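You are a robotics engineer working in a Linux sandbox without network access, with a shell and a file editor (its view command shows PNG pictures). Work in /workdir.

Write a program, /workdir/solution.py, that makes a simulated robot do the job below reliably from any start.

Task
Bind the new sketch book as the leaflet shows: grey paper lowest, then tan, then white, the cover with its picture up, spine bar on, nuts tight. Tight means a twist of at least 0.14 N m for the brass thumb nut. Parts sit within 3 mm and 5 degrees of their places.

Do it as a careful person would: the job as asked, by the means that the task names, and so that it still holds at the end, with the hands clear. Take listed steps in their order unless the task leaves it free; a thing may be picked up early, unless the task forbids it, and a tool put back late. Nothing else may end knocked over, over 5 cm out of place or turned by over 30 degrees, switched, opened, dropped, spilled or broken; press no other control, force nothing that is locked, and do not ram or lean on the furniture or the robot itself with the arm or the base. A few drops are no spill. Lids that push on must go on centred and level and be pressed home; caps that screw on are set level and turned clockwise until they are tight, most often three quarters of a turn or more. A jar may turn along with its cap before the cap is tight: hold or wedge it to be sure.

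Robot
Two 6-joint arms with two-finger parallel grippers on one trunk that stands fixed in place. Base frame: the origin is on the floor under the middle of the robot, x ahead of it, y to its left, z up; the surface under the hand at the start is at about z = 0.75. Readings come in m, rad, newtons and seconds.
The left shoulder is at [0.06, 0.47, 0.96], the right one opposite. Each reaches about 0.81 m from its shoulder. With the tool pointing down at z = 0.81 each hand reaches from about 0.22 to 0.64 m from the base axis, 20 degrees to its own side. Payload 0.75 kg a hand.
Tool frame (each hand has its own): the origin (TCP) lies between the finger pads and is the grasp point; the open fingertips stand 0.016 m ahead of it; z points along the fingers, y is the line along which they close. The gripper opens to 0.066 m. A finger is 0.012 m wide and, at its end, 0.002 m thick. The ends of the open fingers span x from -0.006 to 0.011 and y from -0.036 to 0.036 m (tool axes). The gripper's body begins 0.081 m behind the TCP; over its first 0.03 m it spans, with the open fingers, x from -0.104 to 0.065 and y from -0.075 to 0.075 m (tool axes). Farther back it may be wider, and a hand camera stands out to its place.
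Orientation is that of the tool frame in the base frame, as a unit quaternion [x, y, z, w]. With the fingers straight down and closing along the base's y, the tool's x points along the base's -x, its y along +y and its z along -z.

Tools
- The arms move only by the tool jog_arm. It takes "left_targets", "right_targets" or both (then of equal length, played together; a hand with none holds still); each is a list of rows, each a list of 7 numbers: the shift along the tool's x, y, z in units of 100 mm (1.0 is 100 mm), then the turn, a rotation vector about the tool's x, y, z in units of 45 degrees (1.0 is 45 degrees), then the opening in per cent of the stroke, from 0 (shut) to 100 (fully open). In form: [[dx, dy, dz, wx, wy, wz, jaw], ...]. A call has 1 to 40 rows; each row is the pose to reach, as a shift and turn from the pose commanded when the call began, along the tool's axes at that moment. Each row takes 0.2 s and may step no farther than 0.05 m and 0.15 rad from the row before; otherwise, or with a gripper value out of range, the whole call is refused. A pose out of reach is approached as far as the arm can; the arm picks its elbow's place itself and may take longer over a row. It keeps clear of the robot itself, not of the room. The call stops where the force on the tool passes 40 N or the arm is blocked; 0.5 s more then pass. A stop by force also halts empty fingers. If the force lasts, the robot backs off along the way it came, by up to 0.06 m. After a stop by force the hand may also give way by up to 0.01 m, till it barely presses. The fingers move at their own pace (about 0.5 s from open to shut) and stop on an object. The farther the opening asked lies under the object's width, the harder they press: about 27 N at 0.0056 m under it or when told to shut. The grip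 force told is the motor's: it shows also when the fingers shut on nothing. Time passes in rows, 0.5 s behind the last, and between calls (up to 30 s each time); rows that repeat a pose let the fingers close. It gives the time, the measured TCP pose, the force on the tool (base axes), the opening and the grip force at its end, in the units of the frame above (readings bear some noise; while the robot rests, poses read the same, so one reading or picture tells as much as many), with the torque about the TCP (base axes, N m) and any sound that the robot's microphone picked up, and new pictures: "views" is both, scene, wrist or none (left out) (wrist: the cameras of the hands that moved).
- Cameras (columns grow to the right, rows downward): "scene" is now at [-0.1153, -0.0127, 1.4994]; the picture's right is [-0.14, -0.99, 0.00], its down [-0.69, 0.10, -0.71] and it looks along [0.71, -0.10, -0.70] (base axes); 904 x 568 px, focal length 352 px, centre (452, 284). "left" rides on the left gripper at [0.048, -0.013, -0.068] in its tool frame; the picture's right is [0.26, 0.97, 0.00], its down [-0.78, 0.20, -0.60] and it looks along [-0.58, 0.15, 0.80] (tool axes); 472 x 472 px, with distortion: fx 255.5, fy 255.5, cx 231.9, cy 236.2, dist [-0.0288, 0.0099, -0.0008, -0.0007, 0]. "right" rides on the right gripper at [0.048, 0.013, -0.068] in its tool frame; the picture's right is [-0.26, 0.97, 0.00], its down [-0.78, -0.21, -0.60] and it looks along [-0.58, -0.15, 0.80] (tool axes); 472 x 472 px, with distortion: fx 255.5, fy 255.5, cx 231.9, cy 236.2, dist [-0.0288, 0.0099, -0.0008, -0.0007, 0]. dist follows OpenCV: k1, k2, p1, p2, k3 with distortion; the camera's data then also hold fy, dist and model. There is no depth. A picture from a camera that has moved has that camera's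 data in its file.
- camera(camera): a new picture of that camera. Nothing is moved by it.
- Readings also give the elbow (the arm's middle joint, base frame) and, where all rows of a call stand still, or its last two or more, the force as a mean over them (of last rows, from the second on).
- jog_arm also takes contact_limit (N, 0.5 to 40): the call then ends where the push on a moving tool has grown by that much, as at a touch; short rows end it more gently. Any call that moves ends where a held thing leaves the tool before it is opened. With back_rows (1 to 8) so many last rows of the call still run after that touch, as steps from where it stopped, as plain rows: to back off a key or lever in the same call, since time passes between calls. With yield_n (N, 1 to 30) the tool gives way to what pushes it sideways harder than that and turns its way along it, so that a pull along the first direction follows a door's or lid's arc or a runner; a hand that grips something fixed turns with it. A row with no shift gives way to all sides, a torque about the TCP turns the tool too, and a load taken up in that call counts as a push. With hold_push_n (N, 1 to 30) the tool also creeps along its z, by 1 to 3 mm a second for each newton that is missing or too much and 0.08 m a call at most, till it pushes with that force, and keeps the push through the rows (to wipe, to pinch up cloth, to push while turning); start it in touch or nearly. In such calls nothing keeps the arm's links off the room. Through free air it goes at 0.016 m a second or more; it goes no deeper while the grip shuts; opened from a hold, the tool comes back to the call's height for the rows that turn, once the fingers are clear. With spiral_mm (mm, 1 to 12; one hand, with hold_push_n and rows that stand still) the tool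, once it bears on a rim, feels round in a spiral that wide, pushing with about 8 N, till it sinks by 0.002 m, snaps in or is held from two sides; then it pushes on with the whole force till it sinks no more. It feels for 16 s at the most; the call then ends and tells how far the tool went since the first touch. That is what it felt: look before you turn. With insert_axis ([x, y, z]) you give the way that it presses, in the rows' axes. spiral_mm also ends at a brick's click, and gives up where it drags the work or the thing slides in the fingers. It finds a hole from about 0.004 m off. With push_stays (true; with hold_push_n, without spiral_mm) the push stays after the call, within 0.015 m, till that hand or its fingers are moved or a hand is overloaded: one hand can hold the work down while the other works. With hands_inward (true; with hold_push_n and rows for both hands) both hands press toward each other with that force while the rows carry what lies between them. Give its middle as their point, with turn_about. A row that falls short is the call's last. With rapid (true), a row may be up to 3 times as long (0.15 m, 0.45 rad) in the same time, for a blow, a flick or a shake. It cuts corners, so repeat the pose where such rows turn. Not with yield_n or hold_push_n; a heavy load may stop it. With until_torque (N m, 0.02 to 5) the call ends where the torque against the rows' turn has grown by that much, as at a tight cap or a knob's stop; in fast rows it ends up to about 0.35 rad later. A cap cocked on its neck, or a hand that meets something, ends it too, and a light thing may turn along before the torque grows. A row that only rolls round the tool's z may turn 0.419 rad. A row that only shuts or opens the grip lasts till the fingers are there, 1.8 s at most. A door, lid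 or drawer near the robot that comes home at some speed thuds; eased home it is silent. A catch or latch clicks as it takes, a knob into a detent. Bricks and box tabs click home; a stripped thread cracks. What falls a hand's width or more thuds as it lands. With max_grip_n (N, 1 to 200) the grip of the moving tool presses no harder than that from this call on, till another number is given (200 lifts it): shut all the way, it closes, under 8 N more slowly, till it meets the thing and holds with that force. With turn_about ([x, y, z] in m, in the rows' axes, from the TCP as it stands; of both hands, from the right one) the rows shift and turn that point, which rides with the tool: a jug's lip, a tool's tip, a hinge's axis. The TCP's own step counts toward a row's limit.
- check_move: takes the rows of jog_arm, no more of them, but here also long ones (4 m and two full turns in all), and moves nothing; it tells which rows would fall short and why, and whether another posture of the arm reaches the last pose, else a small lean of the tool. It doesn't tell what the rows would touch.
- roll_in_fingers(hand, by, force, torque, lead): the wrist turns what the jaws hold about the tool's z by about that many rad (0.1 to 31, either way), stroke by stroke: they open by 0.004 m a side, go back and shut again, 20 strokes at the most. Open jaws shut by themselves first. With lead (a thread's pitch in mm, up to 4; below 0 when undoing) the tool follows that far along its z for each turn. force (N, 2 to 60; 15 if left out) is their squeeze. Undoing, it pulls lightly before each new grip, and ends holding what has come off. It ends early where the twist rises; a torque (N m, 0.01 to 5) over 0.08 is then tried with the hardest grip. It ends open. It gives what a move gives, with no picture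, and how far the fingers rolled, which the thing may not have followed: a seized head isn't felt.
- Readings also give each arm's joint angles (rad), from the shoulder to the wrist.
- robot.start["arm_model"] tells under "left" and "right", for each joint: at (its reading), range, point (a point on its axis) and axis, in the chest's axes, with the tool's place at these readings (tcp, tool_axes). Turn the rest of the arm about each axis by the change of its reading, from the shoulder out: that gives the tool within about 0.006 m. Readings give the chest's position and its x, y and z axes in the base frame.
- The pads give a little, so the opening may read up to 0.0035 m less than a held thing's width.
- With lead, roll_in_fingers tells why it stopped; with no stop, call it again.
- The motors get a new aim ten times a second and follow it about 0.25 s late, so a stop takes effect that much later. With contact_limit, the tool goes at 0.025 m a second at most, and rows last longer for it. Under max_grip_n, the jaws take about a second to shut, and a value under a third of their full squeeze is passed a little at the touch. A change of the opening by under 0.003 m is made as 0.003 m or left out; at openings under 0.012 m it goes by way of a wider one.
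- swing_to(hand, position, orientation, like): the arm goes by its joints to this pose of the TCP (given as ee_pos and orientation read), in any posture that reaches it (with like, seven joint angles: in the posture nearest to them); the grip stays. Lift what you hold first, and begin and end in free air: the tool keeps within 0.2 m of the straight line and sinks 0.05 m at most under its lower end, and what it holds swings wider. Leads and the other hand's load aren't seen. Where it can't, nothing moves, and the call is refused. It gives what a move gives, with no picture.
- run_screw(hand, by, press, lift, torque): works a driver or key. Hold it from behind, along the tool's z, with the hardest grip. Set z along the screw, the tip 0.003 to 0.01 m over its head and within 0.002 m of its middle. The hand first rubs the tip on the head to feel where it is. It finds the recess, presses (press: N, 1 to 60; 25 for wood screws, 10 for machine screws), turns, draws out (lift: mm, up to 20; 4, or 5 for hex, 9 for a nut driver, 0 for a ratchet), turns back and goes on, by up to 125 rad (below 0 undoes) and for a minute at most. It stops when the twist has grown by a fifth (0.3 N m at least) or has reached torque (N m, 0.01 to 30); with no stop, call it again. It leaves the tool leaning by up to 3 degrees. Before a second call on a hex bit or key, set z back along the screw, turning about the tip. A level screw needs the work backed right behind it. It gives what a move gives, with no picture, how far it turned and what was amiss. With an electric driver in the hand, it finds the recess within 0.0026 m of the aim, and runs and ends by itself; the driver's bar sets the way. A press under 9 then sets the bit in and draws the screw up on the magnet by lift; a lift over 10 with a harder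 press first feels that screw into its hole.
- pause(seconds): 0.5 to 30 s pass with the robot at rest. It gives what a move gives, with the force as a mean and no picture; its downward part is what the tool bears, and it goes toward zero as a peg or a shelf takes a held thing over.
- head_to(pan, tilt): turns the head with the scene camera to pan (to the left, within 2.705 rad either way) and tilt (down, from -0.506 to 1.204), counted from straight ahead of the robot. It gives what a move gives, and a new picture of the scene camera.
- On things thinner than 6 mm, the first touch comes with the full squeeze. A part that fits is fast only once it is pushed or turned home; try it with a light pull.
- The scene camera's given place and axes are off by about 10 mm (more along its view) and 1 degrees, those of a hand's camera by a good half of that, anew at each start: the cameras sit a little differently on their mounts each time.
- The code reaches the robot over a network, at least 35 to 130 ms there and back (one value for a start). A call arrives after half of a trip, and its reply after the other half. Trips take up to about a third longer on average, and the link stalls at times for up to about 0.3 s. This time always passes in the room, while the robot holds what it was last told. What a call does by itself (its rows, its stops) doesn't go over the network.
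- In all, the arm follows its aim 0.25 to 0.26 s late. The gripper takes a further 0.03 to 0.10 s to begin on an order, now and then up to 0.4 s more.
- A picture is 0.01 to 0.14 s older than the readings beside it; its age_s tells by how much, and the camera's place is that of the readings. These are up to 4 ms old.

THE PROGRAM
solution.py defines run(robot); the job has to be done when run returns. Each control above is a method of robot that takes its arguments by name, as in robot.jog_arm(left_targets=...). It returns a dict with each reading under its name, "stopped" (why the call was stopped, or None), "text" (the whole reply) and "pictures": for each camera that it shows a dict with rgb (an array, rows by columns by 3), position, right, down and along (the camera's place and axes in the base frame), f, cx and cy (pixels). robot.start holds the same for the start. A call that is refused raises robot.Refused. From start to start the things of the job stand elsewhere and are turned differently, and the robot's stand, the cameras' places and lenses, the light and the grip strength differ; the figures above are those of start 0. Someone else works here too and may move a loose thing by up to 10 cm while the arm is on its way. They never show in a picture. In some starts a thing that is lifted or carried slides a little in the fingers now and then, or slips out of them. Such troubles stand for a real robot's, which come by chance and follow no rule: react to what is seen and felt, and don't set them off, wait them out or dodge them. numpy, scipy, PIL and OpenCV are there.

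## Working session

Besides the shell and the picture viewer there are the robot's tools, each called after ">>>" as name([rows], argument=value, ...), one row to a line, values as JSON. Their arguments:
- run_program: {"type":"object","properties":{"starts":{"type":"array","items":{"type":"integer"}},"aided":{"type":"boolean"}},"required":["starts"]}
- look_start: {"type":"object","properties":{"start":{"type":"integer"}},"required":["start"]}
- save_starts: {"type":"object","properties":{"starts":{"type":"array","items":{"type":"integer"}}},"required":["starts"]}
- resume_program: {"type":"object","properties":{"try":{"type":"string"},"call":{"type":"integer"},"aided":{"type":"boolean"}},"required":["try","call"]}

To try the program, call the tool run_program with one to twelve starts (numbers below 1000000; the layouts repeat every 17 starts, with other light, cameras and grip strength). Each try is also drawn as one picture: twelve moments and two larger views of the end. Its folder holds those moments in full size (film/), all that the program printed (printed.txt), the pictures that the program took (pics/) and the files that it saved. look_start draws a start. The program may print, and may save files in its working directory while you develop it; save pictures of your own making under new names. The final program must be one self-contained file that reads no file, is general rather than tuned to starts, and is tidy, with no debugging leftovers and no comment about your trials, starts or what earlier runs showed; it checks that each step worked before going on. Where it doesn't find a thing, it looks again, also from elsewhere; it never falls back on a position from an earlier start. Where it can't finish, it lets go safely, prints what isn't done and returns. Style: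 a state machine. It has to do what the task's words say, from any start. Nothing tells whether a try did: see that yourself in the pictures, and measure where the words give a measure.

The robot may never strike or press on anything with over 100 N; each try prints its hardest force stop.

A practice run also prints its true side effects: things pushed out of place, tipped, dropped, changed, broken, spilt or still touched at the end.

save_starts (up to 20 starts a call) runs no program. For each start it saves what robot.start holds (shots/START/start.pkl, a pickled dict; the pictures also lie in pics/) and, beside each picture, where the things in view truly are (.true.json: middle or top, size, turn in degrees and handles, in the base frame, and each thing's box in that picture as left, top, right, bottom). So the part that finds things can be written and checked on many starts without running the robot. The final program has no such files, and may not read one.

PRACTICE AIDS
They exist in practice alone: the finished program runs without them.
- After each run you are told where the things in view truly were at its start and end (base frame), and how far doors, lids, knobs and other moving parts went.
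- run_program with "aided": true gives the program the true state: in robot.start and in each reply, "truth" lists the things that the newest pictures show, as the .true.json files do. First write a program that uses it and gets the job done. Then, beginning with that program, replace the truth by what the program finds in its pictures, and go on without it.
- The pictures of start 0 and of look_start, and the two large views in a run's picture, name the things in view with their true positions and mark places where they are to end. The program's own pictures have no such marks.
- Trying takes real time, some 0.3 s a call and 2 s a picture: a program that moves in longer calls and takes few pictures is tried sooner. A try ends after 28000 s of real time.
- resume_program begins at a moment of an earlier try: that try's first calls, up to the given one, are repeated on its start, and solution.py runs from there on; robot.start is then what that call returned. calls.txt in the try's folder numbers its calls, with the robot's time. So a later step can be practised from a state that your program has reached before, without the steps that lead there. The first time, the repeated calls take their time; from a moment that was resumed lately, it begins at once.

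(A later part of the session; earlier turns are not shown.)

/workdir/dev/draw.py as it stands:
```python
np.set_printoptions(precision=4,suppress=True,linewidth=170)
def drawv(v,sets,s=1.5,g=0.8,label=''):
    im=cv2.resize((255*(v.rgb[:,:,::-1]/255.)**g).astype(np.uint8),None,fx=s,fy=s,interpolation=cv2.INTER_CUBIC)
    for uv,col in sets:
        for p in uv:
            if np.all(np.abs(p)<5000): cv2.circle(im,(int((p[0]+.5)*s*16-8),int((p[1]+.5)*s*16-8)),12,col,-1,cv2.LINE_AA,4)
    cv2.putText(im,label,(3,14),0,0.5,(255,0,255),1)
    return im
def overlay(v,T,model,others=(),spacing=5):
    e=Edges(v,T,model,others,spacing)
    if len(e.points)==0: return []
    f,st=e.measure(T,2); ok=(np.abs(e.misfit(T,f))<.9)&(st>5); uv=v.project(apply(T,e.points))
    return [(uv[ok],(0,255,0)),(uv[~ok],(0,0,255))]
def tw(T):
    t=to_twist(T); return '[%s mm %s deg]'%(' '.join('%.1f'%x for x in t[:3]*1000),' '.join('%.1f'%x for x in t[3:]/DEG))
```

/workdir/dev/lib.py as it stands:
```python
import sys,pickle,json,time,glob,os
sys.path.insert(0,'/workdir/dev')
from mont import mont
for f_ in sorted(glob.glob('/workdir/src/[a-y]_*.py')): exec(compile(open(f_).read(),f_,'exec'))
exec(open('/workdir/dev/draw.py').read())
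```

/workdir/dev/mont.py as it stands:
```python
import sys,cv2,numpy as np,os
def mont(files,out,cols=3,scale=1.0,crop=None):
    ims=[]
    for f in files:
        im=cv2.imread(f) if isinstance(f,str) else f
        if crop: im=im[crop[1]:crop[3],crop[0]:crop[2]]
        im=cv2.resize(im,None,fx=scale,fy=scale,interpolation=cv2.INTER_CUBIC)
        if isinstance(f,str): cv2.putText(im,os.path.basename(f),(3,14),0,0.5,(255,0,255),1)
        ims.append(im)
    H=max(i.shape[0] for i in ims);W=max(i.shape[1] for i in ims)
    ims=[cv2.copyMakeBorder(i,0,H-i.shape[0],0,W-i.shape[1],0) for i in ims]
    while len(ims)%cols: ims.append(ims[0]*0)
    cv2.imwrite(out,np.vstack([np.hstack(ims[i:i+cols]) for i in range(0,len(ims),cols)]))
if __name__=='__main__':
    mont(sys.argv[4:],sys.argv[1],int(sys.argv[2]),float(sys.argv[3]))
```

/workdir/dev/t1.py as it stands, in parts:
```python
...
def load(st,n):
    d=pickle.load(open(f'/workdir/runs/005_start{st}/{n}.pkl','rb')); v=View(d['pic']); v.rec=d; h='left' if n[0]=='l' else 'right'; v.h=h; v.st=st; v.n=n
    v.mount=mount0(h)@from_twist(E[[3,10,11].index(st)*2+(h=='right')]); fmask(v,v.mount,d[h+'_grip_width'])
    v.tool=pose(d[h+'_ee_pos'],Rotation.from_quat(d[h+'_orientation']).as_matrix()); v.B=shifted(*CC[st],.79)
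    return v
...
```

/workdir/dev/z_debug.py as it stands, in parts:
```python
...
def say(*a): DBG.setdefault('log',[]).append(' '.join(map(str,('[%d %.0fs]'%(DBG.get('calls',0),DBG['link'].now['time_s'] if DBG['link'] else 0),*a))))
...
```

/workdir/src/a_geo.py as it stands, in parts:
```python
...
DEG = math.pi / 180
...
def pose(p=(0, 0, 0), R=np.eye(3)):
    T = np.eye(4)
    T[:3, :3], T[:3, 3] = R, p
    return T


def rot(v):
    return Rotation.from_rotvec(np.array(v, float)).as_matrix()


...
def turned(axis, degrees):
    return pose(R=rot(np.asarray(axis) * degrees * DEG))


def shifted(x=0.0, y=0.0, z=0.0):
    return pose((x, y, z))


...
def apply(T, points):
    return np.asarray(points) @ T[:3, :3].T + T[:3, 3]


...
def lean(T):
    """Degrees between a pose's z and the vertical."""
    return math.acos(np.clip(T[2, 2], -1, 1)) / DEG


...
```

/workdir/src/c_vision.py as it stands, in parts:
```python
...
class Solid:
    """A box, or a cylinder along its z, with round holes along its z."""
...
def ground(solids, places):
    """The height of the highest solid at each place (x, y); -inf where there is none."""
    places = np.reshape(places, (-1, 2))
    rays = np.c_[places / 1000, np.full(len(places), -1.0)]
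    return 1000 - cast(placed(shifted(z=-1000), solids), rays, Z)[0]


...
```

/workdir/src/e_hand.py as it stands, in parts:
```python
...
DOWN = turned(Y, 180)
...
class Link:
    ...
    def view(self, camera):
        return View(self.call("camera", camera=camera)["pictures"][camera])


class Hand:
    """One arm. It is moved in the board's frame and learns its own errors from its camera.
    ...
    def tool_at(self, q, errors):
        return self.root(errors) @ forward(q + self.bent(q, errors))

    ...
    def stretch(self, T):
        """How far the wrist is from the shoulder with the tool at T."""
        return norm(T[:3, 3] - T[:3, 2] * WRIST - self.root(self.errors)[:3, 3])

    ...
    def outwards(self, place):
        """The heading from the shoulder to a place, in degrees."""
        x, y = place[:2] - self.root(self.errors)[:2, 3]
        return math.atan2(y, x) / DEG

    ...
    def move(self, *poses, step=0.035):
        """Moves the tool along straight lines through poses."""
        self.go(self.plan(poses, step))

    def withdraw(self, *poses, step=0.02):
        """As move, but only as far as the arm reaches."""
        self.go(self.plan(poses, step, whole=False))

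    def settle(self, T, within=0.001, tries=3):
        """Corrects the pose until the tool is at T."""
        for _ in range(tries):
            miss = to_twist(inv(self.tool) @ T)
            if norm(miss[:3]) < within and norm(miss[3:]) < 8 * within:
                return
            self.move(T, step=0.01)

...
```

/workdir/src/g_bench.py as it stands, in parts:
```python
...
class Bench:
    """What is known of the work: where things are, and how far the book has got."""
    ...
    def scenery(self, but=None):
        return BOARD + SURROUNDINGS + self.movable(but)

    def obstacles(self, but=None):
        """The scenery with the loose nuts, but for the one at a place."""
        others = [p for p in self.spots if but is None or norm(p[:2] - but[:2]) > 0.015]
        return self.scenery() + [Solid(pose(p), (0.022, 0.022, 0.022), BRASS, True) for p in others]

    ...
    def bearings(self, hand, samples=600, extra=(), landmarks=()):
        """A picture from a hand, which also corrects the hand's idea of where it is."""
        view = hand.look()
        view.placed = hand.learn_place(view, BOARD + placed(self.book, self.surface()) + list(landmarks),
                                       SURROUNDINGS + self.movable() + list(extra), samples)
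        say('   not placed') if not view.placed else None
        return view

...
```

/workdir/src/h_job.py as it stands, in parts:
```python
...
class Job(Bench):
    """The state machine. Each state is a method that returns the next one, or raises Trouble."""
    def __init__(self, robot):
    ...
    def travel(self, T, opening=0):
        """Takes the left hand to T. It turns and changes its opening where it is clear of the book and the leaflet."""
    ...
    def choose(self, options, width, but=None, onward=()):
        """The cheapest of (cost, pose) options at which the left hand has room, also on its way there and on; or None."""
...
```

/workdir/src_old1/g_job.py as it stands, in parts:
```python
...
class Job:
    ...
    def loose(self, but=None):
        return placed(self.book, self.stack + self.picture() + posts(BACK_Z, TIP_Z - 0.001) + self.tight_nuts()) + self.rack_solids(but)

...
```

```bash
cd /workdir && ls runs | tail -20; cat dev/res.sh; cat dev/z_debug.py; cat dev/x2.py; cat dev/show.py; cat dev/sum.sh; cat dev/lg.sh
```

```text
028_start4
028_start6
028_start9
029_start2
030_start9
031_start2
031_start6
031_start9
032_start9
033_start9
034_start13
034_start2
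034_start6
034_start9
035_start14
035_start16
035_start2
035_start9
036_start2
reg
#!/bin/bash
# res.sh RUN CALL [FROM] [UNTIL] [MAXN]
cd /workdir; python dev/embed.py $1 $2; echo "FROM='$3'; UNTIL='$4'.split(','); MAXN=${5:-999}" >> dev/st.py; dev/mk.sh dev/z_debug.py dev/st.py dev/x3.py
import pickle,time,os
np.set_printoptions(precision=4,suppress=True,linewidth=170)
def tw(T):
    t=to_twist(T); return '[%s | %s]'%(' '.join('%.1f'%x for x in t[:3]*1000),' '.join('%.1f'%x for x in t[3:]/DEG))
DBG=dict(n=0,fits=[],link=None,moves=[])
_view=Link.view
def view_(self,camera):
    v=_view(self,camera); DBG['n']+=1; v.n=DBG['n']; v.cam=camera; DBG['link']=self
    pickle.dump(dict(rgb=v.rgb,focal=v.focal,centre=v.centre,dist=v.dist,pose=v.pose),open('v%03d.pkl'%v.n,'wb')); return v
Link.view=view_
_call=Link.call
def call_(self,name,**kw):
    DBG['calls']=DBG.get('calls',0)+1
    r=_call(self,name,**kw)
    if r.get('stopped'): say('   STOPPED',name,r['stopped'])
    if 'sound' in r['text'] or 'heard' in r['text']: say('   SOUND',[l for l in r['text'].split('\n') if 'sound' in l or 'heard' in l])
    return r
Link.call=call_
_locate=locate
def plain(s): return (s.corners,) if isinstance(s,Finger) else (s.place,s.size,s.colour,s.round,s.holes)
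def locate(view,model,others,guess,sigma,*a,**k):
    fit=_locate(view,model,others,guess,sigma,*a,**k)
    n=getattr(view,'n',0)
    if not hasattr(view,'saved'):
        view.saved=True; pickle.dump(dict(rgb=view.rgb,focal=view.focal,centre=view.centre,dist=view.dist,pose=view.pose),open('v%03d.pkl'%n,'wb'))
    DBG['fits'].append(dict(n=n,model=[plain(s) for s in model],others=[plain(s) for s in others],guess=guess,sigma=sigma,pose=view.pose,place=fit.place.copy(),share=fit.share,mask=np.packbits(view.mask),a=a,k=k))
    if True: (print if DBG.get('verbose',False) else DBG.setdefault('log',[]).append)('    fit %d v%d %s %d solids share %.2f n %d cost %.1f moved %s'%(len(DBG['fits'])-1,n,getattr(view,'cam','')[:1],len(model),fit.share,fit.count,fit.cost,tw(inv(guess)@fit.place)))
    return fit
_play=Hand.play
def play_(self,commands):
    q0,c0=self.angles,self.command.copy(); r=_play(self,commands)
    DBG['moves'].append(dict(side=self.side,q0=q0,c0=c0,q=self.angles,c=self.command.copy(),n=len(commands),t=self.link.now['time_s'],w=self.width)); return r
Hand.play=play_
def dump():
    open('log.txt','w').write('\n'.join(DBG.get('log',[]))+'\n')
    pickle.dump(DBG.get('truths',{}),open('truths.pkl','wb')); pickle.dump(DBG['fits'],open('fits.pkl','wb')); pickle.dump(DBG['moves'],open('moves.pkl','wb'))
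def say(*a): DBG.setdefault('log',[]).append(' '.join(map(str,('[%d %.0fs]'%(DBG.get('calls',0),DBG['link'].now['time_s'] if DBG['link'] else 0),*a))))
def debug_stop(state):
    DBG['nstates']=DBG.get('nstates',0)+1
    if state.__name__ in DBG.get('until',()) or DBG['nstates']>=DBG.get('maxn',9999):
        save_state(state.__self__,state.__name__); return True
def report(self,what):
    h,n=self.left,self.link.now
    say('  ',what,'tip',((inv(self.on_post(self.post,0))@h.tool@shifted(z=0.016))[:3,3]*1000).round(1),'lean %.1f'%lean(h.tool@DOWN),'j6 %.2f'%h.angles[5],'w %.1f'%(h.width*1000),n['left_finger_force'],'F',n['left_wrist_force'],'Tz %.2f'%np.dot(n['left_torque'],-h.tool[:3,2]))
def state_of(job):
    return dict(book=job.book,rack=job.rack,stack=[plain(p) for p in job.stack],held=job.held,hands={h.side:{k:v for k,v in h.__dict__.items() if k!='link'} for h in(job.left,job.right)},extra={k:v for k,v in job.__dict__.items() if k not in('link','left','right','book','rack','stack','held') and not callable(v)})
def restore(job,s):
    job.book,job.rack,job.held=s['book'],s['rack'],s['held']; job.stack=[Solid(*t) for t in s['stack']]
    job.__dict__.update(s['extra'])
    for h in(job.left,job.right): h.__dict__.update(s['hands'][h.side])
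def save_state(job,name):
    pickle.dump((state_of(job),name),open('state%03d.pkl'%DBG.get('calls',0),'wb'))
def truth_hook():
    call=Link.call
    def c2(self,name,**kw):
        r=call(self,name,**kw)
        if name=='camera' and r.get('truth') and DBG.get('truth',True):
            DBG.setdefault('truths',{})[DBG['n']+1]=r['truth']
            say('     truth',' '.join('%s%s y%s t%s'%(x['name'][:4],x['centre'],x['yaw'],x['tilt']) for x in r['truth'] if x['name'][:4] in DBG.get('show',('bras','back','spin'))))
        return r
    Link.call=c2
def run(robot):
    job=Job(robot); DBG['link']=job.link; truth_hook()
    try: job.run()
    finally: dump()
# show.py run cols scale fit-numbers (a-b ranges) ; vN shows the raw view
exec(open('/workdir/dev/lib.py').read())
def unplain(t): return Finger(t[0]) if len(t)==1 else Solid(*t)
def getview(d,n):
    p=pickle.load(open('%s/v%03d.pkl'%(d,n),'rb')); v=View.__new__(View); v.__dict__.update(p); v._blurred={}; v.pose=p.get('pose',p.get('told')); v.mask=np.zeros(v.rgb.shape[:2],np.uint8); return v
def getfit(d,fits,k):
    f=fits[k]; v=getview(d,f['n']); v.mask=np.unpackbits(f['mask'])[:v.mask.size].reshape(v.mask.shape)
    v.pose=f.get('pose',v.pose)
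    return v,[unplain(t) for t in f['model']],[unplain(t) for t in f['others']],f
def rundir(s): return sorted(glob.glob('/workdir/runs/%s*'%s))[0] if not os.path.isdir('/workdir/runs/'+s) else '/workdir/runs/'+s
if __name__=='__main__':
    d=rundir(sys.argv[1]); fits=pickle.load(open(d+'/fits.pkl','rb')); ims=[]; s=float(sys.argv[3]); crop=None
    for a in sys.argv[4:]:
        if a[0]=='c': crop=[int(int(x)*s) for x in a[1:].split(',')]; continue
        raw=a[0]=='v'; a=a.lstrip('v'); lo,hi=(a.split('-')*2)[:2]
        for k in range(int(lo),int(hi)+1):
            if raw: im=drawv(getview(d,k),[],s); lab='v%d'%k
            else: v,m,o,f=getfit(d,fits,k); im=drawv(v,overlay(v,f['place'],m,o),s); lab='%d v%d %.2f'%(k,f['n'],f['share'])
            if crop: im=im[crop[1]:crop[3],crop[0]:crop[2]].copy()
            cv2.putText(im,lab,(3,14),0,0.5,(255,0,255),1); ims.append(im)
    mont(ims,'/workdir/v/a.png',int(sys.argv[2]))
#!/bin/bash
for d in /workdir/runs/$1*; do echo "#### $d"; grep "==\|TROUBLE\|STOPPED\|SOUND\|twists\|spots\|rest \|not placed" $d/log.txt | sed 's/np.float64//g; s/stopped in row//' | awk '/== turn_nut/{n++; next} /== (carry|bring|release|thread|check_part|take_plate|recover|survey|study_rack|find_board)/{next} {if(n){printf "turn x%d | ",n;n=0}; printf "%s | ", substr($0,1,130)} END{print ""}' | sed 's/ [0-9]*s\] */] /g; s/== //g'; done
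#!/bin/bash
grep -v '^    fit' /workdir/runs/$1*/log.txt | grep -v -e truth | cut -c1-${2:-170}
```

```bash
cd /workdir && grep -n "draw_nut" runs/035_start9/printed.txt | head -5; n=$(grep -n "== draw_nut" runs/035_start9/printed.txt | head -1 | cut -d: -f1); sed -n "$((n-25)),$((n+50))p" runs/035_start9/printed.txt | cut -c1-220; ls runs/035_start9 | head -30
```

```text
calls.txt
film
film.png
fits.pkl
log.txt
moves.pkl
pics
printed.txt
solution.py
state000.pkl
state006.pkl
state016.pkl
state021.pkl
state029.pkl
state031.pkl
state033.pkl
state042.pkl
state045.pkl
state046.pkl
state053.pkl
state055.pkl
state057.pkl
state066.pkl
state069.pkl
state070.pkl
state078.pkl
state080.pkl
state082.pkl
state1006.pkl
state101.pklsed: invalid option -- '2'
Usage: sed [OPTION]... {script-only-if-no-other-script} [input-file]...

  -n, --quiet, --silent
                 suppress automatic printing of pattern space
      --debug
                 annotate program execution
  -e script, --expression=script
                 add the script to the commands to be executed
  -f script-file, --file=script-file
                 add the contents of script-file to the commands to be executed
  --follow-symlinks
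                 follow symlinks when processing in place
  -i[SUFFIX], --in-place[=SUFFIX]
                 edit files in place (makes backup if SUFFIX supplied)
  -l N, --line-length=N
                 specify the desired line-wrap length for the 'l' command
  --posix
                 disable all GNU extensions.
  -E, -r, --regexp-extended
                 use extended regular expressions in the script
                 (for portability use POSIX -E).
  -s, --separate
                 consider files as separate rather than as a single,
                 continuous long stream.
      --sandbox
                 operate in sandbox mode (disable e/r/w commands).
  -u, --unbuffered
                 load minimal amounts of data from the input files and flush
                 the output buffers more often
  -z, --null-data
                 separate lines by NUL characters
      --help     display this help and exit
      --version  output version information and exit

If no -e, --expression, -f, or --file option is given, then the first
non-option argument is taken as the sed script to interpret.  All
remaining arguments are names of input files; if no input files are
specified, then the standard input is read.

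GNU sed home page: <https://www.gnu.org/software/sed/>.
General help using GNU software: <https://www.gnu.org/gethelp/>.
```

```bash
cd /workdir && f=runs/035_start9/log.txt; grep -n "== draw_nut" $f | head -40 | tr '\n' ' '; echo; n=$(grep -n "== draw_nut" $f | head -1 | cut -d: -f1); sed -n "$((n-14)),$((n+40))p" $f | grep -v "^    fit" | cut -c1-260; sed -n 330,345p runs/035_start9/calls.txt | cut -c1-250
```

```text
635:[332 450s] == draw_nut 707:[353 486s] == draw_nut 779:[375 524s] == draw_nut 851:[396 559s] == draw_nut 923:[417 593s] == draw_nut 993:[439 628s] == draw_nut 1067:[461 667s] == draw_nut 1139:[483 706s] == draw_nut 1211:[504 742s] == draw_nut 1283:[526 781s] == draw_nut 1355:[548 816s] == draw_nut 1427:[571 853s] == draw_nut 1501:[592 891s] == draw_nut 1573:[614 929s] == draw_nut 1643:[635 964s] == draw_nut 1715:[656 998s] == draw_nut 1789:[677 1033s] == draw_nut 1859:[699 1069s] == draw_nut 1929:[722 1106s] == draw_nut 1999:[746 1142s] == draw_nut 2069:[768 1178s] == draw_nut 2139:[791 1214s] == draw_nut 2209:[815 1252s] == draw_nut 2279:[837 1289s] == draw_nut 2351:[860 1328s] == draw_nut 2423:[882 1366s] == draw_nut 2495:[904 1404s] == draw_nut 2567:[926 1442s] == draw_nut 2639:[949 1480s] == draw_nut 2711:[971 1518s] == draw_nut 2783:[992 1558s] == draw_nut 
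[332 450s] rest {0: np.float64(0.86), 40: np.float64(0.68), 85: np.float64(0.51), 180: np.float64(0.44)} [104.6  75.7   6.1] [0. 0. 1.] tri [105.5  74.6   7.3]
[332 450s] == take_nut
[332 450s] == draw_nut
[336 458s]      truth back[0.425, -0.044, 0.804] y-90.0 t0 spin[0.426, 0.037, 0.811] y-90.0 t0 bras[0.472, 0.037, 0.821] y71.0 t0 bras[0.529, 0.031, 0.769] y-48.0 t0 bras[0.335, 0.058, 0.769] y4.0 t0
[339 465s] == find_nuts
[342 468s]      truth back[0.425, -0.044, 0.804] y-90.0 t0 spin[0.425, 0.037, 0.811] y-90.0 t0 bras[0.472, 0.037, 0.821] y71.0 t0 bras[0.529, 0.03, 0.769] y-50.0 t0 bras[0.335, 0.058, 0.769] y4.0 t0
[344 470s]      truth back[0.425, -0.044, 0.804] y-90.0 t0 spin[0.425, 0.037, 0.811] y-90.0 t0 bras[0.472, 0.037, 0.821] y71.0 t0 bras[0.529, 0.03, 0.769] y-50.0 t0 bras[0.335, 0.058, 0.769] y4.0 t0
[346 474s]      truth back[0.425, -0.044, 0.804] y-90.0 t0 spin[0.425, 0.037, 0.811] y-90.0 t0 bras[0.472, 0.037, 0.821] y71.0 t0 bras[0.529, 0.03, 0.769] y-50.0 t0 bras[0.335, 0.058, 0.769] y4.0 t0
[346 474s] spots [[-0.089, 0.102, 0.007], [0.112, 0.073, 0.007]]
[346 474s] == study_nut
[349 480s]      truth back[0.425, -0.044, 0.804] y-90.0 t0 spin[0.425, 0.037, 0.811] y-90.0 t0 bras[0.472, 0.037, 0.821] y71.0 t0 bras[0.529, 0.03, 0.769] y-50.0 t0 bras[0.335, 0.058, 0.769] y4.0 t0
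[349 480s]    not placed
[353 486s]      truth back[0.425, -0.044, 0.804] y-90.0 t0 spin[0.425, 0.037, 0.811] y-90.0 t0 bras[0.472, 0.037, 0.821] y71.0 t0 bras[0.529, 0.03, 0.769] y-50.0 t0 bras[0.335, 0.058, 0.769] y4.0 t0
330 449.2 s jog_arm
331 450.4 s jog_arm
332 450.5 s camera
333 454.8 s jog_arm
334 457.0 s jog_arm
335 458.4 s jog_arm
336 458.4 s camera
337 460.0 s jog_arm
338 463.6 s jog_arm
339 464.6 s jog_arm
340 466.0 s jog_arm
341 468.1 s jog_arm
342 468.2 s camera
343 470.1 s jog_arm
344 470.2 s camera
345 473.5 s jog_arm
```

```bash
cd /workdir && f=runs/035_start9/log.txt; sed -n 635,660p $f | cut -c1-200; python - <<'E'
import sys; sys.argv=['x']
exec(open('/workdir/dev/lib.py').read())
import pickle
d='/workdir/runs/035_start9'
mv=pickle.load(open(d+'/moves.pkl','rb'))
s,name=pickle.load(open(d+'/state332.pkl','rb'))
print(name)
class L: 
    now={'left_grip_width':0.0,'left_joint angles':[0]*7}
h=Hand.__new__(Hand); h.__dict__.update(s['hands']['left'])
print(s['extra']['loose'])
for m in mv:
    if 450<m['t']<467 and m['side']=='left':
        T=h.tool_at(m['q'],h.errors); C=h.tool_at(m['c'],h.errors)
        print(round(m['t'],1),m['n'],'w',round(m['w'],4),'tip',(apply(T,[0.0043,0,0.016])*1000).round(1),'cmd',(apply(C,[0.0043,0,0.016])*1000).round(1),'z',T[:3,2].round(2),'y',T[:3,1].round(2),'q',m['q'].round(2))
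E
```

```text
[332 450s] == draw_nut
[336 458s]      truth back[0.425, -0.044, 0.804] y-90.0 t0 spin[0.426, 0.037, 0.811] y-90.0 t0 bras[0.472, 0.037, 0.821] y71.0 t0 bras[0.529, 0.031, 0.769] y-48.0 t0 bras[0.335, 0.058, 0.769] y4.0 t0
    fit 338 v94 l 12 solids share 0.42 n 103 cost 2.5 moved [-0.1 1.5 -1.7 | 0.1 0.1 0.0]
[339 465s] == find_nuts
[342 468s]      truth back[0.425, -0.044, 0.804] y-90.0 t0 spin[0.425, 0.037, 0.811] y-90.0 t0 bras[0.472, 0.037, 0.821] y71.0 t0 bras[0.529, 0.03, 0.769] y-50.0 t0 bras[0.335, 0.058, 0.769] y4.0 t0
    fit 339 v95 l 12 solids share 0.91 n 248 cost 0.3 moved [-0.4 -0.3 0.1 | -0.1 -0.2 -0.0]
[344 470s]      truth back[0.425, -0.044, 0.804] y-90.0 t0 spin[0.425, 0.037, 0.811] y-90.0 t0 bras[0.472, 0.037, 0.821] y71.0 t0 bras[0.529, 0.03, 0.769] y-50.0 t0 bras[0.335, 0.058, 0.769] y4.0 t0
    fit 340 v96 l 12 solids share 0.80 n 247 cost 2.5 moved [-0.3 -0.3 1.1 | -0.2 -0.1 -0.1]
[346 474s]      truth back[0.425, -0.044, 0.804] y-90.0 t0 spin[0.425, 0.037, 0.811] y-90.0 t0 bras[0.472, 0.037, 0.821] y71.0 t0 bras[0.529, 0.03, 0.769] y-50.0 t0 bras[0.335, 0.058, 0.769] y4.0 t0
    fit 341 v97 l 12 solids share 0.54 n 169 cost 0.9 moved [0.7 -0.4 0.4 | 0.0 0.0 0.1]
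[346 474s] spots [[-0.089, 0.102, 0.007], [0.112, 0.073, 0.007]]
[346 474s] == study_nut
[349 480s]      truth back[0.425, -0.044, 0.804] y-90.0 t0 spin[0.425, 0.037, 0.811] y-90.0 t0 bras[0.472, 0.037, 0.821] y71.0 t0 bras[0.529, 0.03, 0.769] y-50.0 t0 bras[0.335, 0.058, 0.769] y4.0 t0
    fit 342 v98 l 12 solids share 0.43 n 33 cost 1.0 moved [-1.0 0.8 0.6 | 0.1 -0.1 0.0]
    fit 343 v98 l 12 solids share 0.46 n 33 cost 0.1 moved [-1.7 0.2 1.8 | -0.0 0.2 -0.1]
[349 480s]    not placed
[353 486s]      truth back[0.425, -0.044, 0.804] y-90.0 t0 spin[0.425, 0.037, 0.811] y-90.0 t0 bras[0.472, 0.037, 0.821] y71.0 t0 bras[0.529, 0.03, 0.769] y-50.0 t0 bras[0.335, 0.058, 0.769] y4.0 t0
    fit 344 v99 l 12 solids share 0.53 n 70 cost 0.9 moved [-0.5 0.1 1.4 | -0.0 0.0 -0.0]
    fit 345 v98 l 2 solids share 0.63 n 103 cost 0.8 moved [-0.7 1.6 -0.2 | 0.0 -0.0 -0.0]
    fit 346 v99 l 2 solids share 0.86 n 165 cost 3.7 moved [-1.6 2.9 0.7 | 0.0 0.0 0.0]
    fit 347 v98 l 2 solids share 0.17 n 31 cost 0.1 moved [-0.2 0.1 -0.4 | 1.2 0.0 -1.4]
    fit 348 v99 l 2 solids share 0.26 n 41 cost 0.5 moved [0.8 -0.3 0.9 | -1.7 0.0 2.0]
    fit 349 v98 l 2 solids share 0.26 n 46 cost 1.4 moved [-0.8 0.6 -0.5 | -6.6 0.0 7.9]
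    fit 350 v99 l 2 solids share 0.54 n 99 cost 7.0 moved [-0.5 1.4 -1.0 | -15.6 0.0 18.6]
    fit 351 v98 l 2 solids share 0.31 n 62 cost 1.2 moved [-0.4 -0.1 -1.1 | -1.9 -0.0 2.2]
    fit 352 v99 l 2 solids share 0.54 n 101 cost 1.3 moved [0.2 1.2 -0.7 | -1.1 0.0 1.3]
draw_nut
[[ 1.      0.      0.      0.1046]
 [-0.      1.      0.      0.0757]
 [-0.      0.      1.      0.0061]
 [ 0.      0.      0.      1.    ]]
450.4 2 w 0.0661 tip [ 67.5 108.1  74.3] cmd [ 67.5 107.2  80.1] z [ 0.13 -0.12 -0.98] y [0.68 0.73 0.  ] q [-0.76  0.87  0.9   0.02  1.2  -0.05]
454.8 2 w 0.0661 tip [ 65.9 109.6  91.3] cmd [ 71.7 103.3 128.9] z [ 0.13 -0.12 -0.98] y [0.68 0.73 0.  ] q [-0.76  0.85  0.89  0.02  1.24 -0.05]
457.0 8 w 0.0 tip [79.9 81.9 93.2] cmd [ 82.2  76.5 125.9] z [ 0.24 -0.23 -0.94] y [ 0.08  0.97 -0.22] q [-0.77  0.82  0.97  0.01  1.02 -0.75]
458.4 4 w 0.0 tip [98.6 82.1 39.1] cmd [100.8  81.9  46.2] z [ 0.25 -0.23 -0.94] y [ 0.08  0.97 -0.21] q [-0.75  0.95  0.91  0.02  0.96 -0.74]
460.0 3 w 0.0 tip [105.5  73.3  17.9] cmd [110.8  70.3  30.5] z [ 0.25 -0.24 -0.94] y [ 0.08  0.97 -0.23] q [-0.75  1.02  0.83  0.01  0.95 -0.74]
463.6 15 w 0.0 tip [ 87.3 120.7   9.8] cmd [ 95.1 116.6  41.6] z [ 0.25 -0.24 -0.94] y [ 0.08  0.97 -0.22] q [-0.71  0.85  1.2  -0.01  0.75 -0.68]
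464.6 2 w 0.0 tip [ 81.  125.9  38.1] cmd [ 85.3 124.6  67.4] z [ 0.25 -0.24 -0.94] y [ 0.08  0.97 -0.23] q [-0.71  0.77  1.25 -0.01  0.77 -0.68]
466.0 4 w 0.0 tip [ 78.6 126.5  94.5] cmd [ 81.4 122.4 124.9] z [ 0.26 -0.24 -0.94] y [ 0.07  0.97 -0.23] q [-0.71  0.68  1.22 -0.    0.9  -0.7 ]
```

```bash
cd /workdir && for r in 028_start9 030_start9 031_start9 032_start9 033_start9; do echo "## $r"; grep -A6 "== draw_nut" runs/$r/log.txt | grep -v "^    fit" | cut -c1-240 | head -14; done; grep -n "def draw_nut" -A26 runs/033_start9/solution.py | tail -9
```

```text
## 028_start9
## 030_start9
## 031_start9
## 032_start9
## 033_start9
1592-        hand.opening = 0
1593-        self.travel(T @ shifted(z=-0.03))
1594-        self.bearings(hand, 1000)
1595-        hand.move(shifted(z=0.004) @ T, step=0.01)
1596-        hand.settle(shifted(z=0.004) @ T, 0.0015)
1597-        pressed = shifted(z=-0.003) @ T
1598-        hand.move(pressed, pose(way) @ pressed, step=0.004)
1599-        hand.withdraw(hand.tool @ shifted(z=-0.03))
1600-        return self.find_nuts
```

```bash
cd /workdir && cat dev/x3.py dev/embed.py dev/mk.sh dev/ed.py; ls dev
```

```text
def run(robot):
    job=Job(robot); DBG['link']=job.link; restore(job,STATE); truth_hook(); DBG['until']=UNTIL; DBG['maxn']=MAXN
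    job.find_board=getattr(job,FROM or STATE_NAME)
    try: job.run()
    finally: dump()
# embed.py RUN CALL -> dev/st.py
import sys,glob,base64,zlib
d=sorted(glob.glob('/workdir/runs/%s*'%sys.argv[1]))[0]; n=int(sys.argv[2])
open('/workdir/dev/st.py','w').write("import base64,zlib\nSTATE,STATE_NAME=pickle.loads(zlib.decompress(base64.b64decode(%r)))\nDBG['calls']=%d\n"%(base64.b64encode(zlib.compress(open(d+'/state%03d.pkl'%n,'rb').read())).decode(),n))
#!/bin/bash
cd /workdir; cat src/[a-y]_*.py "$@" > solution.py; python dev/lint.py; python -c "exec(open('solution.py').read())"
import re
def sub(f,a,b,n=1):
    s=open('/workdir/src/'+f).read(); assert s.count(a)>=1,(f,a); assert n!=1 or s.count(a)==1,(f,a,s.count(a)); open('/workdir/src/'+f,'w').write(s.replace(a,b))
def body(f,name,new,indent='    '):
    s=open('/workdir/src/'+f).read()
    m=re.search(r'^%sdef %s\(.*?(?=\n\n%s(def |@|# ----)|\n\n\n|\Z)'%(indent,name,indent),s,re.S|re.M); assert m,name
    open('/workdir/src/'+f,'w').write(s[:m.start()]+new.strip('\n')+('\n' if m.end()==len(s) else '')+s[m.end():])
arm.py
base.py
board.py
clear.py
crop.py
draw.py
e1.py
e10.py
e11.py
e2.py
e3.py
e4.py
e5.py
e6.py
e7.py
e8.py
e9.py
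ed.py
embed.py
fing.pkl
fing.py
kin.py
lg.sh
lib.py
lint.py
mk.sh
mont.py
mv.py
n1.py
n10.py
n11.py
n12.py
n13.py
n14.py
n15.py
n16.py
n17.py
n18.py
n19.py
n2.py
n20.py
n3.py
n4.py
n5.py
n6.py
n7.py
n8.py
n9.py
pk.py
reg.py
res.sh
res1.pkl
res2.pkl
res3.pkl
show.py
st.py
strokes.py
sum.sh
t0.py
t1.py
t2.py
t3.py
t4.py
t5.py
t6.py
t7.py
t8.py
turns.py
vis0.py
w1.py
x1.py
x2.py
x3.py
x4.py
x5.py
yaw.py
z_debug.py
```

```bash
cd /workdir && cat > dev/x6.py <<'E'
def draw_nut(self):
        hand, middle = self.left, self.loose[:3, 3]
        ring = np.array([rot(Z * degrees * DEG) @ X for degrees in range(0, 360, 10)])
        def cost(way):
            swept = np.vstack([middle + s * way + r * ring for s, r in ((0.25, 0.009), (0.5, 0.011), (0.75, 0.015), (1, 0.02))])
            blocked = np.mean(ground(self.obstacles(middle), swept[:, :2]) > middle[2])
            return 2 * blocked + hand.stretch(pose(middle + way) @ DOWN)
        way = min(0.05 * ring, key=cost)
        top = pose(middle - 0.03 * way + Z * (0.009 if 10 < lean(self.loose) < 170 else 0.006)) @ turned(Z, hand.outwards(middle))
        options = ((pitch + 0.2 * abs(turn) + 0.02 * abs(roll),
                    top @ turned(Z, turn) @ turned(Y, -pitch) @ turned(Z, roll) @ DOWN @ shifted(-0.0043, 0, -0.016))
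                   for pitch in range(0, 51, 5) for turn in range(-60, 61, 10) for roll in range(-160, 181, 20))
        T = self.choose(options, 0, middle, [pose(s * way) for s in (0.3, 0.6, 1)])
        self.travel(T @ shifted(z=-0.03), 0)
        self.bearings(hand, 1000)
        def tell(w):
            self.link.view('left')
            say(w,'tip',(apply(hand.tool,[0.0043,0,0.016])*1000).round(1),self.link.now['left_wrist_force'])
        hand.move(shifted(z=0.004) @ T, step=0.01)
        hand.settle(shifted(z=0.004) @ T, 0.0015); tell('over')
        for z in (0,-0.003,-0.006):
            hand.move(shifted(z=z)@T,step=0.004); tell('down %s'%z)
        for s in (0.1,0.2,0.4,0.7,1):
            hand.move(pose(s*way)@shifted(z=-0.003)@T,step=0.004); tell('drag %s'%s)
        hand.withdraw(hand.tool @ shifted(z=-0.03)); tell('up')
        return self.find_nuts
Job.draw_nut=draw_nut
E
python dev/embed.py 035_start9 332; echo "FROM=''; UNTIL=['find_nuts']; MAXN=9" >> dev/st.py; dev/mk.sh dev/z_debug.py dev/st.py dev/x6.py dev/x3.py
```

```text
(no output)
```

>>> resume_program(try="035_start9", call=332, aided=true)

```text
start 9: the program ran to its end; ended at 470 s after 25 calls; force stops 0; side effects: none; picture: runs/037_start9/film.png
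truly, at the start (base frame, m): back cover with posts middle [0.425, -0.045, 0.804], turned -90.0 degrees; grey paper block middle [0.415, -0.295, 0.86], turned 163.0 degrees; tan paper block middle [0.415, -0.385, 0.86], turned 139.0 degrees; white paper block middle [0.415, -0.25, 0.86], turned 147.0 degrees; front cover with daisies middle [0.415, -0.338, 0.863], turned 90.0 degrees; spine bar middle [0.415, 0.13, 0.776], turned -90.0 degrees; brass thumb nut middle [0.519, 0.258, 0.769], turned 148.0 degrees; brass thumb nut middle [0.529, 0.031, 0.769], turned -48.0 degrees; brass thumb nut middle [0.335, 0.058, 0.769], turned 4.0 degrees; binding drawing board middle [0.515, -0.08, 0.773], turned -90.0 degrees; leaflet middle [0.672, -0.08, 0.895], turned -90.0 degrees
truly, at the end (base frame, m): back cover with posts middle [0.425, -0.045, 0.804], turned -90.0 degrees; grey paper block middle [0.425, -0.043, 0.792], turned -90.0 degrees; tan paper block middle [0.425, -0.043, 0.797], turned -90.0 degrees; white paper block middle [0.425, -0.042, 0.802], turned -89.0 degrees; front cover with daisies middle [0.425, -0.044, 0.806], turned -90.0 degrees; spine bar middle [0.425, 0.037, 0.811], turned -90.0 degrees; brass thumb nut middle [0.472, 0.037, 0.821], turned 71.0 degrees; brass thumb nut middle [0.529, 0.028, 0.769], turned -52.0 degrees; brass thumb nut middle [0.335, 0.058, 0.769], turned 4.0 degrees; binding drawing board middle [0.515, -0.08, 0.773], turned -90.0 degrees; leaflet middle [0.672, -0.08, 0.895], turned -90.0 degrees; daisy card set middle [0.54, -0.757, 0.759], turned -93.0 degrees
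```

```bash
cd /workdir && grep -v "^    fit" runs/037_start9/log.txt | sed 's/back.*spin[^b]*//' | cut -c1-200; python dev/show.py 037_start9 4 0.8 v1-8
```

```text
[332 450s] == draw_nut
[336 456s]      truth bras[0.472, 0.037, 0.821] y71.0 t0 bras[0.529, 0.031, 0.769] y-48.0 t0 bras[0.335, 0.058, 0.769] y4.0 t0
[339 458s]      truth bras[0.472, 0.037, 0.821] y71.0 t0 bras[0.529, 0.031, 0.769] y-48.0 t0 bras[0.335, 0.058, 0.769] y4.0 t0
[339 458s] over tip [105.4  74.5  16.2] [-11.4, 10.4, 1.6]
[341 459s]      truth bras[0.472, 0.037, 0.821] y71.0 t0 bras[0.529, 0.031, 0.769] y-48.0 t0 bras[0.335, 0.058, 0.769] y4.0 t0
[341 459s] down 0 tip [107.3  73.7  14.6] [-7.9, 7.8, 2.3]
[343 460s]      truth bras[0.472, 0.037, 0.821] y71.0 t0 bras[0.529, 0.031, 0.769] y-48.0 t0 bras[0.335, 0.058, 0.769] y4.0 t0
[343 460s] down -0.003 tip [106.8  73.2  14.1] [4.8, -2.8, 5.7]
[345 462s]      truth bras[0.472, 0.037, 0.821] y71.0 t0 bras[0.529, 0.031, 0.769] y-48.0 t0 bras[0.335, 0.058, 0.769] y4.0 t0
[345 462s] down -0.006 tip [107.9  72.3  13.8] [-2.9, 3.1, 11.8]
[347 463s]      truth bras[0.472, 0.037, 0.821] y71.0 t0 bras[0.528, 0.032, 0.77] y-49.0 t16 bras[0.335, 0.058, 0.769] y4.0 t0
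[347 463s] drag 0.1 tip [104.2  76.1  14.4] [10.4, -11.6, -0.8]
[349 464s]      truth bras[0.472, 0.037, 0.821] y71.0 t0 bras[0.527, 0.035, 0.771] y-49.0 t32 bras[0.335, 0.058, 0.769] y4.0 t0
[349 464s] drag 0.2 tip [102.7  82.9  13.8] [10.8, -9.4, 1.7]
[351 466s]      truth bras[0.472, 0.037, 0.821] y71.0 t0 bras[0.529, 0.028, 0.769] y-52.0 t0 bras[0.335, 0.058, 0.769] y4.0 t0
[351 466s] drag 0.4 tip [97.  94.1  5. ] [11.7, -10.7, -2.6]
[353 467s]      truth bras[0.472, 0.037, 0.821] y71.0 t0 bras[0.529, 0.028, 0.769] y-52.0 t0 bras[0.335, 0.058, 0.769] y4.0 t0
[353 467s] drag 0.7 tip [ 93.5 108.1   5.6] [11.0, -8.5, -2.9]
[355 468s]      truth bras[0.472, 0.037, 0.821] y71.0 t0 bras[0.529, 0.028, 0.769] y-52.0 t0 bras[0.335, 0.058, 0.769] y4.0 t0
[355 468s] drag 1 tip [ 87.2 121.5   6.5] [9.2, -9.2, -3.1]
[357 470s]      truth bras[0.472, 0.037, 0.821] y71.0 t0 bras[0.529, 0.028, 0.769] y-52.0 t0 bras[0.335, 0.058, 0.769] y4.0 t0
[357 470s] up tip [ 81.  126.9  33.9] [8.4, -7.3, -2.5]
```

View /workdir/v/a.png

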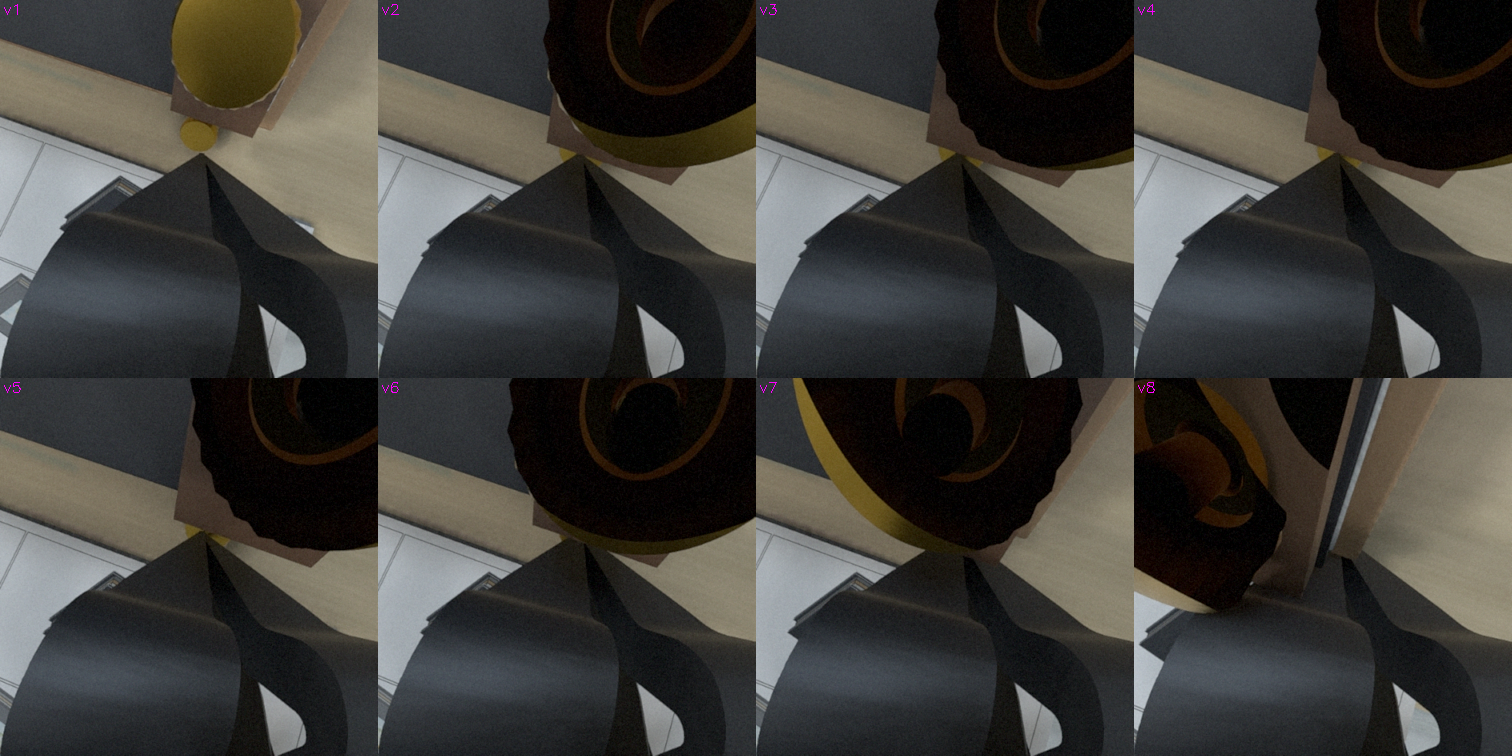

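```bash
cd /workdir && cat dev/lib.py; ls shots | head -30; python - <<'E'
import json,glob
for s in range(17):
    f=glob.glob('/workdir/shots/%d/pics/*scene.true.json'%s)
    if not f: print(s,'none'); continue
    t=json.load(open(f[0]))
    t=t if isinstance(t,list) else t.get('things',t)
    b=[x for x in t if x['name'].startswith('back')][0]
    c=b.get('centre') or b.get('middle')
    print(s,c,[(round((x['centre'][0]-c[0])*1000),round((x['centre'][1]-c[1])*1000),x.get('tilt')) for x in t if x['name'].startswith('bras')])
E
```

```text
import sys,pickle,json,time,glob,os
sys.path.insert(0,'/workdir/dev')
from mont import mont
for f_ in sorted(glob.glob('/workdir/src/[a-y]_*.py')): exec(compile(open(f_).read(),f_,'exec'))
exec(open('/workdir/dev/draw.py').read())
0
1
10
11
12
13
14
15
16
2
3
4
5
6
7
8
9
0 [0.475, -0.045, 0.804] [(68, 271, 0), (27, 121, 0), (-158, 314, 0)]
1 [0.425, -0.045, 0.804] [(-38, 274, 0), (-142, 269, 0), (88, 141, 0)]
2 [0.525, 0.005, 0.804] [(35, 347, 180), (139, 222, 0), (-117, 147, 0)]
3 [0.475, 0.055, 0.804] [(-125, 279, 0), (-133, 163, 0), (-164, 256, 0)]
4 [0.475, 0.005, 0.804] [(-179, 122, 40), (77, 376, 0), (-16, 347, 180)]
5 [0.475, 0.055, 0.804] [(-12, 381, 0), (-154, 351, 0), (160, 257, 0)]
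6 [0.425, -0.095, 0.804] [(-126, 120, 0), (-52, 218, 0), (-3, 388, 0)]
7 [0.475, 0.055, 0.804] [(-141, 298, 0), (-120, 120, 0), (-135, 232, 0)]
8 [0.475, 0.005, 0.804] [(-59, 309, 0), (-141, 77, 0), (106, 271, 0)]
9 [0.425, -0.045, 0.804] [(94, 303, 0), (104, 76, 0), (-90, 103, 0)]
10 [0.425, 0.005, 0.804] [(-94, 310, 0), (65, 359, 0), (132, 272, 0)]
11 [0.425, 0.055, 0.804] [(-72, 304, 0), (72, 137, 0), (31, 303, 0)]
12 [0.475, 0.055, 0.804] [(53, 297, 0), (-167, 122, 0), (37, 223, 0)]
13 [0.475, 0.055, 0.804] [(21, 220, 0), (116, 53, 0), (80, 135, 0)]
14 [0.475, 0.055, 0.804] [(-184, 249, 85), (101, 103, 0), (157, 248, 0)]
15 [0.425, -0.095, 0.804] [(-26, 288, 0), (123, 287, 0), (-154, 121, 0)]
16 [0.425, 0.005, 0.804] [(-39, 258, 0), (119, 101, 0), (-103, 264, 0)]
```

```bash
cd /workdir && cat > dev/w2.py <<'E'
exec(open('/workdir/dev/lib.py').read())
def say(*a): pass
from multiprocessing import Pool
s,name=pickle.load(open('/workdir/runs/035_start9/state332.pkl','rb'))
class L:
    now={'left_grip_width':0.0,'left_joint angles':[0]*7,'right_grip_width':0.0,'right_joint angles':[0]*7}
def mk(bx,by):
    job=Job.__new__(Job); Bench.__init__(job); job.troubles=0; job.left=Hand(L,'left'); job.left.board=shifted(bx,by,0.762)
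    job.stack=[Solid(*t) for t in s['stack']]; job.heights={0.047:0.059}; return job
def grasps(self,sides):
    head=apply(self.loose,[0,0,0.002]); o=self.left.outwards(head)
    for turn,pitch,side in itertools.product(range(-170,171,10),range(-40,39,4),sides):
        yield abs(side)+0.3*abs(pitch)+0.01*abs(turn),pose(head)@turned(Z,o+turn)@turned(Y,pitch)@turned(X,side)@DOWN@shifted(-0.003,0,-0.012)
def one(a):
    bx,by,x,y=a; job=mk(bx,by); job.loose=shifted(x,y,0.006)
    if ground(job.scenery(),np.array([x,y])+0.0105*np.array([[1,0],[-1,0],[0,1],[0,-1],[0,0]])).max()>0.001 and not (0.12<x<0.144): return '#'
    if job.choose(grasps(job,[0]),0.034) is not None: return '.'
    if job.choose(grasps(job,[0]),0.028) is not None: return 'o'
    if job.choose(grasps(job,[-8,8,-16,16,-24,24]),0.028) is not None: return 's'
    return 'X'
if __name__=='__main__':
  with Pool(os.cpu_count()) as p:
    for bx,by in eval(sys.argv[1]):
        xs=[-0.13,-0.115,-0.1,-0.09,-0.03,0.03,0.09,0.1,0.11,0.12,0.13,0.14]; print(bx,by,xs)
        ys=[0.16,0.13,0.115,0.1,0.075,0.05,0.025,0]
        r=p.map(one,[(bx,by,x,y) for y in ys for x in xs],1)
        for k,y in enumerate(ys): print('%.3f'%y,' '.join(r[k*len(xs):(k+1)*len(xs)]),flush=True)
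E
nproc; OMP_NUM_THREADS=1 OPENBLAS_NUM_THREADS=1 timeout 550 python dev/w2.py "[(0.425,-0.045),(0.475,0.055)]"
```

```text
2
0.425 -0.045 [-0.13, -0.115, -0.1, -0.09, -0.03, 0.03, 0.09, 0.1, 0.11, 0.12, 0.13, 0.14]
0.160 . . . . # . . . . . . .
0.130 . . . . . . . . . . . .
0.115 . . . . . . . . . . . .
0.100 . . . . # # s s . . . .
0.075 . . . . # # X s s . . .
0.050 . . . . # # X X s s . o
0.025 . . . . # # X X s X X X
0.000 . . . . # # X X X X X X
0.475 0.055 [-0.13, -0.115, -0.1, -0.09, -0.03, 0.03, 0.09, 0.1, 0.11, 0.12, 0.13, 0.14]
0.160 . . . . # . . . . . . .
0.130 . . . . . . . . . . . .
0.115 . . . . . . . . . . . .
0.100 . . . . # # . . . . . .
0.075 . . . . # # X . . . . .
0.050 . . . . # # X s s . . o
0.025 . . . . # # X X s o o X
0.000 . . . . # # X X X X s X
```

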